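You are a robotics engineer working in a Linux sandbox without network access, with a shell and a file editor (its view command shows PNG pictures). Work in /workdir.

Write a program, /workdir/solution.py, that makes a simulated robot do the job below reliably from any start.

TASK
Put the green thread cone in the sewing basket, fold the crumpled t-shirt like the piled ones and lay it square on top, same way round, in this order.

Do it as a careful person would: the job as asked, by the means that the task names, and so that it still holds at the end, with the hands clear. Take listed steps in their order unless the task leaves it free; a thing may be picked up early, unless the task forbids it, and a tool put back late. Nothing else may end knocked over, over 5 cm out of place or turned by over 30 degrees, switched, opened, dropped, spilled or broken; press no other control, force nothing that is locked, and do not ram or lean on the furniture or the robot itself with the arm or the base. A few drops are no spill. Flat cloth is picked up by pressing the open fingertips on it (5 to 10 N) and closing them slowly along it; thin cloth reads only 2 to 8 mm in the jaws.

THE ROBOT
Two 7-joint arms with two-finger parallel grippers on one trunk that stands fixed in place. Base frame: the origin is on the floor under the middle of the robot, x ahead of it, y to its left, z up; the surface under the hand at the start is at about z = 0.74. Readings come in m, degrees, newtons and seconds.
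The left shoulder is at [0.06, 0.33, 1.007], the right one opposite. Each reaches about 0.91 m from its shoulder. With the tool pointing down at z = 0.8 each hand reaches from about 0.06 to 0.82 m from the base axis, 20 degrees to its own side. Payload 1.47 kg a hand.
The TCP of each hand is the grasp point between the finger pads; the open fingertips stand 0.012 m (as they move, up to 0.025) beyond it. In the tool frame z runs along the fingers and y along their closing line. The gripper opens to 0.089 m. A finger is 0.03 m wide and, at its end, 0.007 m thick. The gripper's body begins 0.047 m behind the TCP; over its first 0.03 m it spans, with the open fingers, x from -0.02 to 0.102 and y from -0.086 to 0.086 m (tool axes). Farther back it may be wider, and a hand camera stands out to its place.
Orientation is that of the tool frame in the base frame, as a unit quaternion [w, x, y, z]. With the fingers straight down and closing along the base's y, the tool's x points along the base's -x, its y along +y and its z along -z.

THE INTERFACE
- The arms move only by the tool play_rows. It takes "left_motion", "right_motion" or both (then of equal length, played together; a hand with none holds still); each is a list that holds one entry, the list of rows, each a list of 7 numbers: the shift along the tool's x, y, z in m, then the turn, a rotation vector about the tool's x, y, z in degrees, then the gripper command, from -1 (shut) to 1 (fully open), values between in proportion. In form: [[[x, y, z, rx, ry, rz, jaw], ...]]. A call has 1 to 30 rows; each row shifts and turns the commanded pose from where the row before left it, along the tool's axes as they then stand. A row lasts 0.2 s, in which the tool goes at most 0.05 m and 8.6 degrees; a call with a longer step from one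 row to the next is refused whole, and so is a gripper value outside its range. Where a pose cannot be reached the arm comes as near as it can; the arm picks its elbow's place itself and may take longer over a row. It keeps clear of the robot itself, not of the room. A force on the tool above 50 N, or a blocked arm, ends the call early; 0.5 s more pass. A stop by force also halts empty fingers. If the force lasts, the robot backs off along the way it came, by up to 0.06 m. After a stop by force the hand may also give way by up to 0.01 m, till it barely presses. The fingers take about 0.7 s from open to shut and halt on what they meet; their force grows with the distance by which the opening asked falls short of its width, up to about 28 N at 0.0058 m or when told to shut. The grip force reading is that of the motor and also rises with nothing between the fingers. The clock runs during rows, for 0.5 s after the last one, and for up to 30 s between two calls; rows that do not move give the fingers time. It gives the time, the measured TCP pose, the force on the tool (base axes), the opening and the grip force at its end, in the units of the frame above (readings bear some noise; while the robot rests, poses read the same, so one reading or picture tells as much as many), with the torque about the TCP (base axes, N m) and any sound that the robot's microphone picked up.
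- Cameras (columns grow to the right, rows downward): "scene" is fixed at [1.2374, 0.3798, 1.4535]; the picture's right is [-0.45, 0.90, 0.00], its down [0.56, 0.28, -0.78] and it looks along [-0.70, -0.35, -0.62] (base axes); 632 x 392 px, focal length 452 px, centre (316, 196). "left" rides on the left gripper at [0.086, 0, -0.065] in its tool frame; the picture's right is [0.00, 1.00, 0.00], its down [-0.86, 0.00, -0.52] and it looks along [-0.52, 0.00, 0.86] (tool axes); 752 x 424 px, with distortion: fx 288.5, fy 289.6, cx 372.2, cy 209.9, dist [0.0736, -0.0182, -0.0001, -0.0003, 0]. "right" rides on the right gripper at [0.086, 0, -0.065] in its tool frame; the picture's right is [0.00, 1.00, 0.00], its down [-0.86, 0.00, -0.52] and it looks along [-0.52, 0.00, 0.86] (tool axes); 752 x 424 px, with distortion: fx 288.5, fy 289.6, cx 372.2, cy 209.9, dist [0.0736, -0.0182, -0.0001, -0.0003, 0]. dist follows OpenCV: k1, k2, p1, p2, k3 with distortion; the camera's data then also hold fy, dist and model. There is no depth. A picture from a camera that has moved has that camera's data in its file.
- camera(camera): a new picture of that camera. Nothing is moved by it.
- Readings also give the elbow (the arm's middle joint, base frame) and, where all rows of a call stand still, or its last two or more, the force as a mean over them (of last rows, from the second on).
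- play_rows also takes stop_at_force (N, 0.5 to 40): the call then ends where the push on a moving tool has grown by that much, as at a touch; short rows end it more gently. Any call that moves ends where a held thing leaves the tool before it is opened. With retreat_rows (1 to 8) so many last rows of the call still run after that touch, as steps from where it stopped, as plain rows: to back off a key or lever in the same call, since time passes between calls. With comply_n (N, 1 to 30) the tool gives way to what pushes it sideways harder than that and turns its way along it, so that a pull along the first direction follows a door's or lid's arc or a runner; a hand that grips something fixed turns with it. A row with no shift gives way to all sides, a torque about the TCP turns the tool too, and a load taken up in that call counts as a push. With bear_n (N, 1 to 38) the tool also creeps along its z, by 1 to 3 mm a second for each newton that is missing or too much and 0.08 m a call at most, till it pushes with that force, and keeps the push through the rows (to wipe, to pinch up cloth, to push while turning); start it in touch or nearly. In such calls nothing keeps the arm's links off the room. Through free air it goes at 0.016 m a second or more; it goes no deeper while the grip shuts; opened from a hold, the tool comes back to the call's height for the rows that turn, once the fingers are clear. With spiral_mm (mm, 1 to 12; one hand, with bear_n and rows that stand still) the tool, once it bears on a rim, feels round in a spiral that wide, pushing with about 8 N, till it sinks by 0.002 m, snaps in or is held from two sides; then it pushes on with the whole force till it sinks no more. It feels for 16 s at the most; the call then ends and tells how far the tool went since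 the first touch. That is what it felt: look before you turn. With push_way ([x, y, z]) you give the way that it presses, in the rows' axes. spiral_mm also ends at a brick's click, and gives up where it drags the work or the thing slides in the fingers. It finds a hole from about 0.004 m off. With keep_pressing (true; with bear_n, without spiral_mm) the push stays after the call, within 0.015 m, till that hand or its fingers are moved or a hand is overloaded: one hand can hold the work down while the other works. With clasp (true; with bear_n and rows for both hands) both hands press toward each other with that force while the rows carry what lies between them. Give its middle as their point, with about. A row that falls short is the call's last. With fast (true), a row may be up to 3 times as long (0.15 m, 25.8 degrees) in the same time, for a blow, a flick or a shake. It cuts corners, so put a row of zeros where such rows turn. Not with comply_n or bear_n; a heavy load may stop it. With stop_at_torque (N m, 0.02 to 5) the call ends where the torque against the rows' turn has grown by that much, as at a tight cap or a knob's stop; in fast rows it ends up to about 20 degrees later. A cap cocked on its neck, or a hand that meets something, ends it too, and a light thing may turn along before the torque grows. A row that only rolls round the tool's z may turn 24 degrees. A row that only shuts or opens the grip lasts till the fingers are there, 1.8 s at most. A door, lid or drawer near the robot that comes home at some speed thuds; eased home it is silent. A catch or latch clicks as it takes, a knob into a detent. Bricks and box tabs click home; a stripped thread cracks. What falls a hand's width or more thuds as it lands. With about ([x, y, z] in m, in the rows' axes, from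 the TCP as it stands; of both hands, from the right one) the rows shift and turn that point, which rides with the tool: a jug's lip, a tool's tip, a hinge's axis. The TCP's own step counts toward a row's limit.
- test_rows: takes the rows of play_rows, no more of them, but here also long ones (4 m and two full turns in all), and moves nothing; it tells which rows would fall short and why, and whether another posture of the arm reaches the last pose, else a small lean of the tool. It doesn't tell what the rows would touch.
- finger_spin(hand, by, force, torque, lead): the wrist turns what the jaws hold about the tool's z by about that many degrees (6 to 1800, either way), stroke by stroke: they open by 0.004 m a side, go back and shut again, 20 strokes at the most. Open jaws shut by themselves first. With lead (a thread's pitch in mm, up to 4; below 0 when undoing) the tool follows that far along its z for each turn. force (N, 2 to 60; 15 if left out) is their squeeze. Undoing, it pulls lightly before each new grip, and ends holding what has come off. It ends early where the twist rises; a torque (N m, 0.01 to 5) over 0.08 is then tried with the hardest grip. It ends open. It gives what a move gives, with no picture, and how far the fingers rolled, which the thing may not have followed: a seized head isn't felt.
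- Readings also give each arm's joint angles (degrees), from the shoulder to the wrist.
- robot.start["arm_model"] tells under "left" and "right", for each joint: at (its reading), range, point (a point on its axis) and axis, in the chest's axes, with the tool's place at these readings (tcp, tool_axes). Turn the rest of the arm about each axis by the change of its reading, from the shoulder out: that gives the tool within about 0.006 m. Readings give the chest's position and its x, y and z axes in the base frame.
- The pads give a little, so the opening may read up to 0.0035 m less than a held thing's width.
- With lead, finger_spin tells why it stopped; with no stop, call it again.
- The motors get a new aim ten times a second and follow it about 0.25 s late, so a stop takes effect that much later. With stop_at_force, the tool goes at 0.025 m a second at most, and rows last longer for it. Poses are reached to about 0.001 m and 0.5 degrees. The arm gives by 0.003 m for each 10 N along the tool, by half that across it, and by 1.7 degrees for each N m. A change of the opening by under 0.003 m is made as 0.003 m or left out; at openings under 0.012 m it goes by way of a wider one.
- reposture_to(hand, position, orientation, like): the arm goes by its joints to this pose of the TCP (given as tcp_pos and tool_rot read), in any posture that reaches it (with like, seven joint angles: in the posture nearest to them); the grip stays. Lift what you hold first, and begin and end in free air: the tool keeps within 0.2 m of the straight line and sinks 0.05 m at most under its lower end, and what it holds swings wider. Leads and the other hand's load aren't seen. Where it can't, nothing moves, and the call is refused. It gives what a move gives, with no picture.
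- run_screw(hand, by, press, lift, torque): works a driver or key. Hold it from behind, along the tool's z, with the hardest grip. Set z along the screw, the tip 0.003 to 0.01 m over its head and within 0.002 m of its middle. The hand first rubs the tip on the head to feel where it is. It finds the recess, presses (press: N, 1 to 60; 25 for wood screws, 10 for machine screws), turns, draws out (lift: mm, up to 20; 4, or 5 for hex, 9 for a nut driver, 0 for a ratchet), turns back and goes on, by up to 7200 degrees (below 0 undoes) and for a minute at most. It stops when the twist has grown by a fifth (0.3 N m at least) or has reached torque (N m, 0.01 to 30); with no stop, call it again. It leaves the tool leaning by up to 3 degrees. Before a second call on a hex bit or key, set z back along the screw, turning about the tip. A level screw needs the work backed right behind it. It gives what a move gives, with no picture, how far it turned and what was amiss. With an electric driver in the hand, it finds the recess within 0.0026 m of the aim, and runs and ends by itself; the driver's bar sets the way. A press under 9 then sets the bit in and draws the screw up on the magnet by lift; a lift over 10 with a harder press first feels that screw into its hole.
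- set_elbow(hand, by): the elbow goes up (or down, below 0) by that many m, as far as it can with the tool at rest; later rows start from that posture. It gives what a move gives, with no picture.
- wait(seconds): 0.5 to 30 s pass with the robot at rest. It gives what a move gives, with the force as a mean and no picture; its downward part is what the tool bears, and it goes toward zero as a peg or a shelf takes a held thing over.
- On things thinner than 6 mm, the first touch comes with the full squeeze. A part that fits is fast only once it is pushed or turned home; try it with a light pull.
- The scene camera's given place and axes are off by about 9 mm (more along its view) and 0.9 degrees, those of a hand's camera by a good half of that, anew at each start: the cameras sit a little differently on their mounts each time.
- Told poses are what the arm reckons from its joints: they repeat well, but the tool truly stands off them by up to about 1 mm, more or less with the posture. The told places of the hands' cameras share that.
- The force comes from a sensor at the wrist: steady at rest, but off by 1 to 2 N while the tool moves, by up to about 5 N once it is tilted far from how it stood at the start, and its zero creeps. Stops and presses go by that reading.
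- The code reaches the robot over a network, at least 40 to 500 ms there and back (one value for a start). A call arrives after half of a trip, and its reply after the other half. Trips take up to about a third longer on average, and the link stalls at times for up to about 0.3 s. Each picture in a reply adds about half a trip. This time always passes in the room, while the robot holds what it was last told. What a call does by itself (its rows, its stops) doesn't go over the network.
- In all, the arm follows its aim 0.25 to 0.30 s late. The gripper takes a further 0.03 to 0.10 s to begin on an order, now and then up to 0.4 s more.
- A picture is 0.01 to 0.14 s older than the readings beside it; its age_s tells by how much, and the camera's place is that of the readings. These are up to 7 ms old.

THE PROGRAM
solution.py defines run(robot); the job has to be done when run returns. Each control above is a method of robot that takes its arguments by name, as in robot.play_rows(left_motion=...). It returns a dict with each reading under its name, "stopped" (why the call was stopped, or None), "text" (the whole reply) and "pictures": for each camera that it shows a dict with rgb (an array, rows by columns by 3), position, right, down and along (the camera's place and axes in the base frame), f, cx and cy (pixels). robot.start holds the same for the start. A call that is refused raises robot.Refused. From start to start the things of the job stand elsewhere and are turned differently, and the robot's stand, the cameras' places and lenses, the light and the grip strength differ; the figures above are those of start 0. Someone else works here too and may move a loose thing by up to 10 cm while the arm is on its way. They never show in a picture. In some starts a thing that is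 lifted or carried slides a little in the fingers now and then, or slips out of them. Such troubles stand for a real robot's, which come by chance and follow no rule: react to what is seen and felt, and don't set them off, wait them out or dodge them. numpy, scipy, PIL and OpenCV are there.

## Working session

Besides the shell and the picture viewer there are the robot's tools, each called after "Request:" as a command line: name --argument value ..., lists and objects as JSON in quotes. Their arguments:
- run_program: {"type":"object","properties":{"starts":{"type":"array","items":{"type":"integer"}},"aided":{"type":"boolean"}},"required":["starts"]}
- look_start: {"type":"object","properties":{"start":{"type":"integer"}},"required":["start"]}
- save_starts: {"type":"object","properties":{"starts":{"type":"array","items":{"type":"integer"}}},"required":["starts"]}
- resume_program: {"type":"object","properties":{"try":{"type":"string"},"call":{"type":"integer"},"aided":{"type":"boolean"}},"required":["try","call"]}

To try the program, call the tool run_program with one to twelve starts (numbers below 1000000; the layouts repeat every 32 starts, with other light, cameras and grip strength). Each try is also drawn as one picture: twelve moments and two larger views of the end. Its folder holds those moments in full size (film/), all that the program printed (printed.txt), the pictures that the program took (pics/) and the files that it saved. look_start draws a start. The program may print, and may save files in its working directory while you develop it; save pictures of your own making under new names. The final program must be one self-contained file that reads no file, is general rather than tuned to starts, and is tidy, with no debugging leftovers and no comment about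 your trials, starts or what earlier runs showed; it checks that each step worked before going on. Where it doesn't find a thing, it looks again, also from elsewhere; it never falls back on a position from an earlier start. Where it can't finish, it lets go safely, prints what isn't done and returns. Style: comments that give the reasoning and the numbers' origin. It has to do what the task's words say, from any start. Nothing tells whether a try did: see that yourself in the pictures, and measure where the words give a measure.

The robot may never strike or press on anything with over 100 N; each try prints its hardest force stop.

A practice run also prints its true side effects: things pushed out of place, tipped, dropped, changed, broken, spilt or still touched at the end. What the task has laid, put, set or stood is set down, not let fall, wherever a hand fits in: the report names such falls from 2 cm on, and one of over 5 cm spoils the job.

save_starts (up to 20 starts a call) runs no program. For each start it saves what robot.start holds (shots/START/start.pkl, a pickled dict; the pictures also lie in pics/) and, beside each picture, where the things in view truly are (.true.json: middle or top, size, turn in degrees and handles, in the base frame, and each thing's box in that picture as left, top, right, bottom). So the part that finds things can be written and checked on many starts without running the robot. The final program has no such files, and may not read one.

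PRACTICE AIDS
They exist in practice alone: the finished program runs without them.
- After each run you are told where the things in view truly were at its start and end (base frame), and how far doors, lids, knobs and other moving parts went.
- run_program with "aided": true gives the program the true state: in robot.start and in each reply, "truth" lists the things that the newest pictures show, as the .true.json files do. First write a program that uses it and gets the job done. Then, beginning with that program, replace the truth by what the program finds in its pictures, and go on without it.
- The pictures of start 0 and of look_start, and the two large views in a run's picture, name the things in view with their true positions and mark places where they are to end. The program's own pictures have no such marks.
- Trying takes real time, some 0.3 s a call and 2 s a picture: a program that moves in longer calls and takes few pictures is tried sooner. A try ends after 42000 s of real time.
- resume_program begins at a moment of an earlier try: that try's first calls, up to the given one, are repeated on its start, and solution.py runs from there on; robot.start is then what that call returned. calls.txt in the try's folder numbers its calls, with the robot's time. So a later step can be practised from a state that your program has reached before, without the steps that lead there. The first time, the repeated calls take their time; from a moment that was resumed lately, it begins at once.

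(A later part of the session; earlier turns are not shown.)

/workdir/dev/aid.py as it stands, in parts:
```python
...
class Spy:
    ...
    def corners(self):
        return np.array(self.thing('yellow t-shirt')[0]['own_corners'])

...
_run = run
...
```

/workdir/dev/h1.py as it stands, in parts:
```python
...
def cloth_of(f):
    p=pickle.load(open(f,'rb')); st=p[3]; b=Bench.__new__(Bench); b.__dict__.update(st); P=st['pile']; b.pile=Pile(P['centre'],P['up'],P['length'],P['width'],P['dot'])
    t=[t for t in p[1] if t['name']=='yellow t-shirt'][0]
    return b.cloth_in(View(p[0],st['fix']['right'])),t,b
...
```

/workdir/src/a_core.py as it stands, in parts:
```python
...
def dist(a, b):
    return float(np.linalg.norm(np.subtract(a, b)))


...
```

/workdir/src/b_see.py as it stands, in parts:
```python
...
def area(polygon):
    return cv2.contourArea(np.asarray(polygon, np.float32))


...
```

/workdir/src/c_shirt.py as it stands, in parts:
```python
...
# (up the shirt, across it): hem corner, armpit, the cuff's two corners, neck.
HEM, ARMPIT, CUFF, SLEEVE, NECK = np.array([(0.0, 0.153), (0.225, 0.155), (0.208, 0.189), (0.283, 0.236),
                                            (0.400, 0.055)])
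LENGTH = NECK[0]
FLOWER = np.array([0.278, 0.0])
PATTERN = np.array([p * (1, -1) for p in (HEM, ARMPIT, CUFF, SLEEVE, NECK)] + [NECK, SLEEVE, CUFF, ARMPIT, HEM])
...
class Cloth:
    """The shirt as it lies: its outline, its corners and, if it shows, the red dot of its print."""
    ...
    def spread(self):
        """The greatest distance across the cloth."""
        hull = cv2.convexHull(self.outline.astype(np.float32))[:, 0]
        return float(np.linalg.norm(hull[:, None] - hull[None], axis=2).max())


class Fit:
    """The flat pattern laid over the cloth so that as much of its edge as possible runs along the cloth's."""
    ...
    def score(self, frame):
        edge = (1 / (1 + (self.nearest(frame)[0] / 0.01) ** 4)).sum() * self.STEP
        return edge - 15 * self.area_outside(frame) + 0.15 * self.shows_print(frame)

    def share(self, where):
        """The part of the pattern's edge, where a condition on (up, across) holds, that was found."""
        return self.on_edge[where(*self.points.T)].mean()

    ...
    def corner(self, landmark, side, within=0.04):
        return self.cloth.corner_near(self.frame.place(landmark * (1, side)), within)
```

View /workdir/dev/v.png

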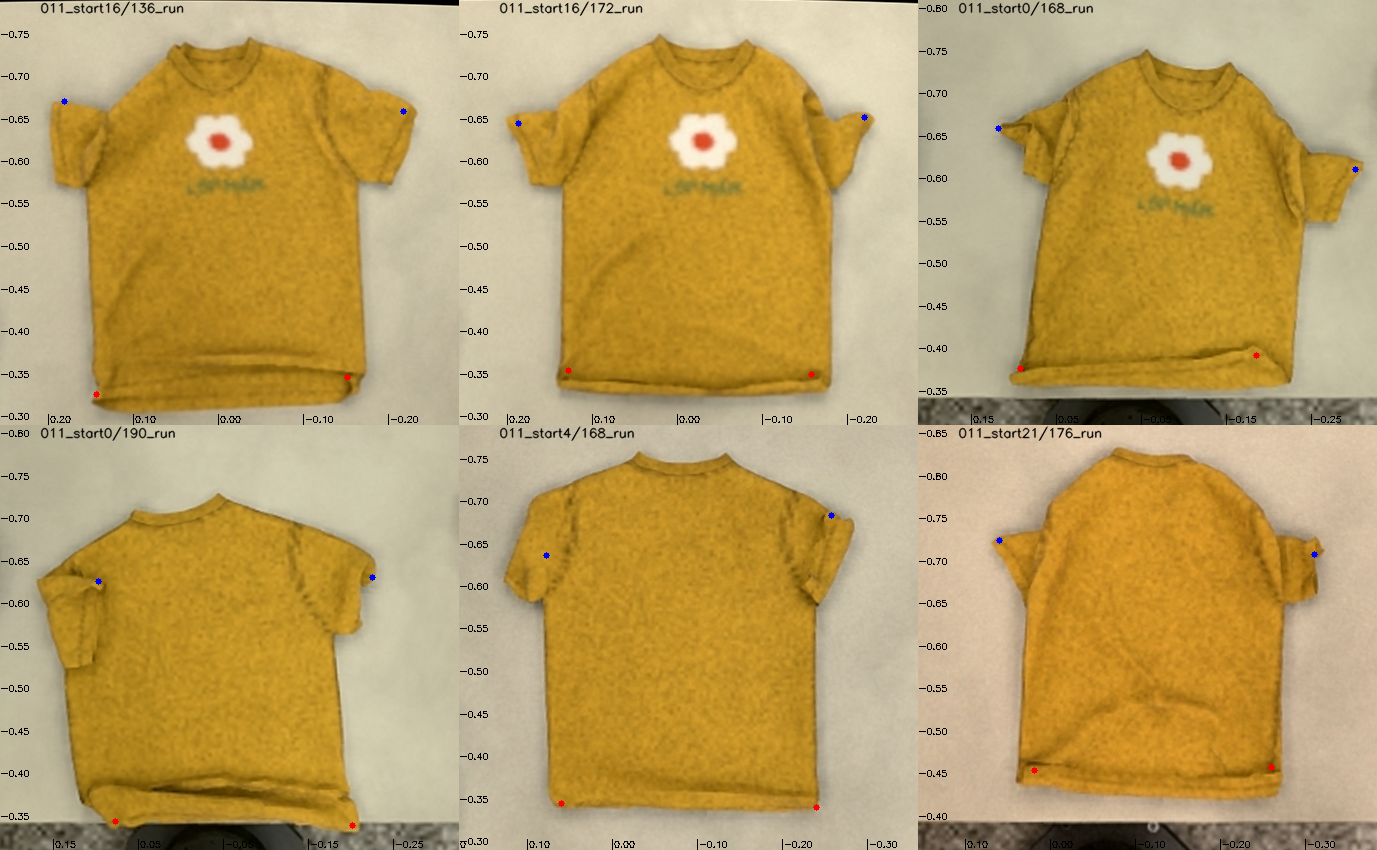

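```bash
cd /workdir; cp -r src dev/src_011; python3 - <<'EOF'
import re
s=open('src/c_shirt.py').read()
s=s.replace("""[(0.0, 0.153), (0.225, 0.155), (0.208, 0.189), (0.283, 0.236),
                                            (0.400, 0.055)]""","""[(0.0, 0.153), (0.251, 0.155), (0.234, 0.189), (0.309, 0.236),
                                            (0.426, 0.055)]""").replace("np.array([0.278, 0.0])","np.array([0.304, 0.0])")
open('src/c_shirt.py','w').write(s)
EOF
cat > dev/ds.py <<'EOF'
# cache: cloth outlines + fits + truth for all spreading pictures of some runs
import sys; sys.path.insert(0,'dev')
exec(open('dev/h1.py').read().split("if __name__")[0])
out={}
for run in sys.argv[1:]:
  for f in sorted(glob.glob(f'runs/{run}_start*/*_run.pkl')+glob.glob(f'runs/{run}_start*/*_change*.pkl')):
    try: c,t,b=cloth_of(f)
    except Exception as e: continue
    if c is None or c.spread()<0.27: continue
    out[f]=(c.outline,c.dot,np.array(t['own_corners']+[t['neck']])[:,:2])
pickle.dump(out,open('dev/ds.pkl','wb')); print(len(out))
EOF
python3 dev/ds.py 011; cat > dev/e1.py <<'EOF'
import sys,pickle,glob
exec(''.join(open(f).read() for f in sorted(glob.glob('src/[a-d]_*.py'))))
D=pickle.load(open('dev/ds.pkl','rb'))
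for f,(o,dot,C) in D.items():
    c=Cloth(o,dot); ft=Fit(c)
    def lab(k): 
        if k is None: return '--'
        return (''.join('HHSSN'[i] for i in range(5) if dist(C[i],k.xy)<0.04) or 'x').ljust(2)
    hem=ft.share(lambda u,v:u<0.002); sides=[ft.share(lambda u,v:(u>0.002)&(u<0.1)&(v*s>0)) for s in (1,-1)]
    sl=[ft.share(lambda u,v:(u>0.23)&(v*s>0.05)) for s in (1,-1)]
    print(f[14:-4].ljust(12),'%.2f a%.3f'%(ft.score(ft.frame),area(o)),'H',*[lab(ft.corner(HEM,s)) for s in (1,-1)],'%.1f %.1f %.1f'%(hem,*sides),'S',*[lab(ft.corner(SLEEVE,s,0.06)) for s in (1,-1)],'%.1f %.1f'%tuple(sl),'out%.3f'%ft.outside,'|',*[lab(k).strip()+'%d'%(100*k.share) for k in c.corners[:5]])
EOF
time python3 dev/e1.py
```

```text
85
0/132_run    0.72 a0.085 H H  H  0.8 0.0 0.5 S -- S  0.0 0.8 out0.000 | H26 H33 S35 N36
0/144_run    0.82 a0.086 H -- -- 0.0 0.0 0.0 S S  S  0.5 1.0 out0.001 | S23 H29 S35 x36 x39
0/156_run    0.85 a0.104 H H  H  0.8 0.8 1.0 S S  S  0.3 0.1 out0.000 | S23 S27 H32 x36 H41
0/168_run    0.95 a0.118 H -- -- 0.0 0.3 0.5 S S  S  0.5 0.7 out0.000 | S24 H27 S29 x37 x37
0/178_change_hands 0.65 a0.091 H H  x  0.9 0.9 0.8 S -- -- 0.0 0.0 out0.000 | H21 S34 x39 x39 x39
0/190_run    0.80 a0.120 H -- H  0.1 0.1 1.0 S -- S  0.3 0.9 out0.000 | H30 x35 x35 S38 x39
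0/202_run    0.78 a0.117 H -- H  0.0 0.6 0.8 S -- S  0.3 0.6 out0.000 | S28 H31 x35 N37 x37
1/089_run    0.44 a0.059 H -- H  0.5 0.0 0.8 S -- S  0.0 0.3 out0.000 | S24 H33 x35 x36 x36
1/101_run    0.56 a0.081 H -- x  0.2 0.0 0.0 S S  S  0.2 0.6 out0.000 | S30 x35 x36 S37 x37
1/113_run    0.84 a0.103 H H  H  1.0 1.0 0.9 S S  S  0.4 0.0 out0.001 | S23 S26 H31 x36 H37
1/125_run    1.25 a0.132 H H  H  1.0 1.0 1.0 S S  S  0.5 0.4 out0.000 | S23 S23 x34 H35 H35
1/135_change_hands 0.62 a0.091 H H  H  1.0 1.0 0.9 S -- -- 0.1 0.0 out0.000 | S32 H35 S35 x36 H37
1/147_run    0.75 a0.121 H H  H  1.0 0.8 1.0 S -- S  0.0 0.1 out0.001 | H28 H31 S35 x37 x37
1/159_run    0.85 a0.126 H -- -- 0.0 0.3 0.6 S x  S  0.4 1.0 out0.000 | H31 H32 S35 x37 x38
1/171_run    0.74 a0.129 H H  -- 0.3 0.9 0.0 S x  S  0.6 0.4 out0.001 | H36 x36 x37 H38 x40
10/122_run   0.42 a0.082 H -- H  0.1 0.0 1.0 S -- HS 0.0 0.7 out0.005 | H22 x35 S36 HS36 x37
10/134_run   0.45 a0.071 H -- H  0.1 0.0 1.0 S -- S  0.0 0.8 out0.003 | H23 S23 S35 x36 x38
10/146_run   0.43 a0.070 H -- S  0.9 0.1 0.5 S -- -- 0.0 0.1 out0.002 | H22 S24 x35 S35 x39
10/158_run   0.47 a0.073 H -- H  0.1 0.0 1.0 S -- S  0.1 0.8 out0.002 | H25 S29 S36 x37
10/170_run   0.47 a0.072 H -- H  0.1 0.0 1.0 S -- S  0.1 0.8 out0.003 | H24 S29 S36 x36
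10/182_run   0.48 a0.074 H -- H  0.1 0.0 1.0 S -- S  0.1 0.8 out0.002 | H24 S32 S35 x39 x39
13/123_run   0.41 a0.058 H S  -- 0.0 0.8 0.0 S H  -- 0.6 0.0 out0.002 | S28 S28 H37 x40 x40
13/135_run   0.47 a0.063 H -- x  0.8 0.4 1.0 S -- S  0.0 0.1 out0.000 | S26 S28 x32 x40 x41
13/147_run   0.47 a0.061 H S  x  0.8 0.2 1.0 S -- S  0.0 0.1 out0.000 | S22 S26 x33 x38 x41
13/159_run   0.49 a0.064 H S  x  0.8 0.3 0.9 S -- S  0.0 0.0 out0.000 | S23 S25 x36
13/171_run   0.48 a0.065 H S  x  0.8 0.2 0.9 S -- -- 0.0 0.0 out0.000 | S19 S24 x35
13/183_run   0.47 a0.065 H S  x  0.8 0.2 0.8 S -- S  0.0 0.0 out0.000 | S22 S22 x34 x40 x41
13/195_run   0.46 a0.066 H S  x  0.8 0.0 0.8 S -- -- 0.0 0.0 out0.000 | S21 S23 x36 x40 x41
16/124_run   0.74 a0.091 H H  H  1.0 1.0 0.9 S -- S  0.0 0.2 out0.001 | S23 H33 x34 x34 H35
16/136_run   1.14 a0.138 H H  -- 1.0 1.0 0.9 S x  S  0.2 0.4 out0.002 | S33 H35 x36 S36 x37
16/148_run   0.90 a0.102 H H  -- 0.1 1.0 0.0 S S  S  0.9 0.6 out0.000 | S26 H26 S32 x38 x39
16/160_run   0.87 a0.108 H H  H  1.0 1.0 1.0 S S  S  0.2 0.3 out0.000 | S20 S21 H32 H38 x38
16/172_run   1.28 a0.130 H H  H  1.0 1.0 0.9 S S  S  0.9 0.4 out0.000 | S26 S28 H33 H35 x37
16/182_change_hands 0.72 a0.093 H H  H  1.0 1.0 1.0 S -- S  0.0 0.1 out0.000 | S33 H34 H36 S38 x39
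16/194_run   0.81 a0.128 H H  H  1.0 1.0 1.0 S S  -- 0.2 0.2 out0.000 | H35 S37 x37 x37 H37
21/116_run   0.57 a0.088 H H  -- 0.0 0.7 0.0 S S  -- 0.8 0.1 out0.004 | H25 S35 x36 x38
21/128_run   0.68 a0.116 H -- H  0.3 0.1 0.0 S S  S  0.4 0.8 out0.000 | H30 H31 S35 N36 S37
21/140_run   0.66 a0.091 H H  -- 0.1 0.9 0.0 S S  S  0.9 0.5 out0.000 | H17 S22 S36 x37 x38
21/161_run   0.92 a0.108 H H  H  0.9 0.8 1.0 S S  S  0.4 0.3 out0.000 | S22 S23 H33 x35 x36
21/176_run   0.80 a0.118 H H  H  1.0 1.0 1.0 S S  S  0.0 0.0 out0.000 | S29 S30 H33 x37 H37
21/188_run   1.09 a0.129 H H  H  1.0 1.0 1.0 S -- S  0.5 0.3 out0.000 | H33 H35 S36 x39 S39
22/108_run   0.36 a0.054 H x  -- 0.0 0.8 0.0 S -- -- 0.4 0.0 out0.000 | x27 H35 x36 S36 x40
22/120_run   0.47 a0.053 H -- H  0.8 0.0 1.0 S -- S  0.0 0.2 out0.000 | x26 S29 H35 x36 x37
22/123_run   0.48 a0.052 H -- H  0.8 0.0 1.0 S -- S  0.0 0.2 out0.000 | x24 S28 H35 x36
22/135_run   0.53 a0.051 H -- H  0.8 0.0 1.0 S -- S  0.0 0.2 out0.000 | S26 x27 H38 H39 x41
22/147_run   0.50 a0.050 H -- H  0.9 0.0 1.0 S -- S  0.0 0.1 out0.000 | S22 x27 H37 x40
22/150_run   0.50 a0.049 H -- H  0.8 0.0 1.0 S -- S  0.0 0.1 out0.000 | S22 x26 H36
22/162_run   0.49 a0.050 H -- H  0.8 0.0 0.9 S -- S  0.0 0.1 out0.000 | S20 x28 H36
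22/174_run   0.48 a0.050 H -- H  0.8 0.0 1.0 S -- S  0.0 0.1 out0.000 | S18 x25 H36
22/177_run   0.48 a0.049 H -- H  0.8 0.0 1.0 S -- S  0.0 0.1 out0.000 | S17 x24 H36
22/189_run   0.47 a0.050 H H  -- 0.8 0.9 0.6 S -- -- 0.0 0.0 out0.001 | S18 x27 H38
22/192_run   0.48 a0.049 H H  -- 0.8 0.9 0.5 S -- -- 0.0 0.0 out0.001 | S19 x26 H37
26/089_run   0.50 a0.096 H -- -- 0.0 0.2 0.0 S S  -- 0.8 0.1 out0.006 | S34 x36 x36 N40
26/101_run   0.44 a0.069 H -- x  0.1 0.0 1.0 S -- -- 0.1 0.2 out0.000 | x26 x35 x35
26/113_run   0.48 a0.070 H -- x  0.1 0.0 1.0 S -- -- 0.3 0.2 out0.001 | x24 x36 x39 x40
26/125_run   0.48 a0.069 H -- x  0.1 0.0 1.0 S -- -- 0.2 0.2 out0.000 | x30 x33 x36 x40 x41
26/137_run   0.43 a0.062 H -- x  0.1 0.0 1.0 S -- -- 0.1 0.2 out0.000 | x31 x32 x32
26/149_run   0.40 a0.059 H -- x  0.1 0.0 1.0 S -- -- 0.0 0.3 out0.000 | x28 x33 H34
26/161_run   0.39 a0.056 H -- x  0.1 0.0 1.0 S -- -- 0.0 0.3 out0.000 | x31 H32 x35
27/123_run   0.47 a0.064 H H  H  1.0 0.4 0.8 S -- -- 0.0 0.0 out0.000 | x33 H36 x36 x37 H37
27/135_run   0.51 a0.067 H -- -- 0.0 0.0 0.2 S x  S  0.0 0.6 out0.001 | x23 H29 S33 x35 x35
27/147_run   0.73 a0.087 H -- -- 0.0 0.0 0.0 S x  S  0.6 0.8 out0.000 | H20 S33 x33 S35 x35
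27/159_run   0.76 a0.092 H H  H  1.0 1.0 1.0 S S  -- 0.2 0.0 out0.002 | S22 H31 S32 H35 x38
27/171_run   1.12 a0.128 H H  H  0.9 0.8 1.0 S S  -- 0.7 0.1 out0.000 | S22 H26 H33 S35 x36
27/185_run   0.49 a0.058 H -- -- 0.0 0.0 0.0 S S  S  0.7 0.6 out0.000 | S32 S34 x36 x38 x38
3/100_run    0.74 a0.101 H -- H  0.0 0.0 0.9 S S  S  0.7 0.8 out0.001 | H20 S33 x36 S36 x38
3/112_run    0.89 a0.107 H H  H  1.0 0.8 1.0 S S  S  0.3 0.3 out0.001 | S20 S22 x33 H38 H38
3/124_run    0.92 a0.129 H H  H  1.0 1.0 0.8 S S  S  0.5 0.2 out0.000 | S28 S28 H32 x33 H34
3/136_run    1.01 a0.135 H H  H  1.0 1.0 0.3 S S  S  0.6 0.6 out0.001 | S27 S30 H34 x35 x37
3/148_run    0.98 a0.135 H H  H  1.0 0.8 1.0 S -- -- 0.5 0.6 out0.000 | H37 H38 S40 x40 x41
3/160_run    0.51 a0.086 H H  H  0.8 0.0 0.4 S -- S  0.0 0.3 out0.002 | H25 S32 x36 x36 H41
3/172_run    0.40 a0.059 H -- H  0.1 0.0 1.0 S S  -- 0.5 0.0 out0.000 | H24 S27 H35 x35
4/108_run    0.54 a0.083 H H  H  1.0 1.0 1.0 S -- -- 0.0 0.0 out0.005 | x30 H31 S32 H33 x39
4/120_run    0.41 a0.052 H S  H  0.8 1.0 0.0 S x  -- 0.0 0.0 out0.003 | H22 x27 S35 S39 S41
4/132_run    0.57 a0.056 H H  -- 0.0 0.9 0.0 S S  -- 0.5 0.0 out0.000 | H19 x31 S35 x35 x36
4/144_run    0.65 a0.068 H H  -- 0.0 1.0 0.0 S S  -- 0.8 0.1 out0.000 | H17 x30 S33 S33 x36
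4/156_run    0.75 a0.122 H H  H  0.3 0.0 1.0 S S  S  0.5 0.7 out0.001 | H22 H32 S35 x35 S35
4/168_run    1.09 a0.132 H H  H  1.0 1.0 1.0 S x  S  0.5 0.5 out0.000 | S35 H35 H39 x39 x39
7/108_run    0.41 a0.056 H S  H  0.9 0.0 0.9 S -- -- 0.0 0.0 out0.000 | x23 x24 S27 x33 H36
7/120_run    0.47 a0.050 H S  H  0.9 0.2 0.9 S -- -- 0.0 0.1 out0.001 | S23 S34 H35 S40
7/132_run    0.52 a0.052 H S  H  1.0 0.2 1.0 S -- S  0.0 0.1 out0.001 | S24 H35 S35 S41
7/144_run    0.54 a0.052 H S  H  1.0 0.2 1.0 S -- S  0.0 0.1 out0.000 | S23 H34 S35
7/156_run    0.52 a0.053 H S  H  1.0 0.2 1.0 S -- S  0.0 0.0 out0.000 | S24 S33 H35
7/168_run    0.53 a0.054 H S  H  1.0 0.2 1.0 S -- S  0.0 0.0 out0.000 | S22 S28 H35
7/180_run    0.53 a0.057 H S  H  0.9 0.5 1.0 S -- S  0.0 0.1 out0.000 | S28 S28 H35
real	0m9.116s
user	0m9.253s
sys	0m0.056s
```

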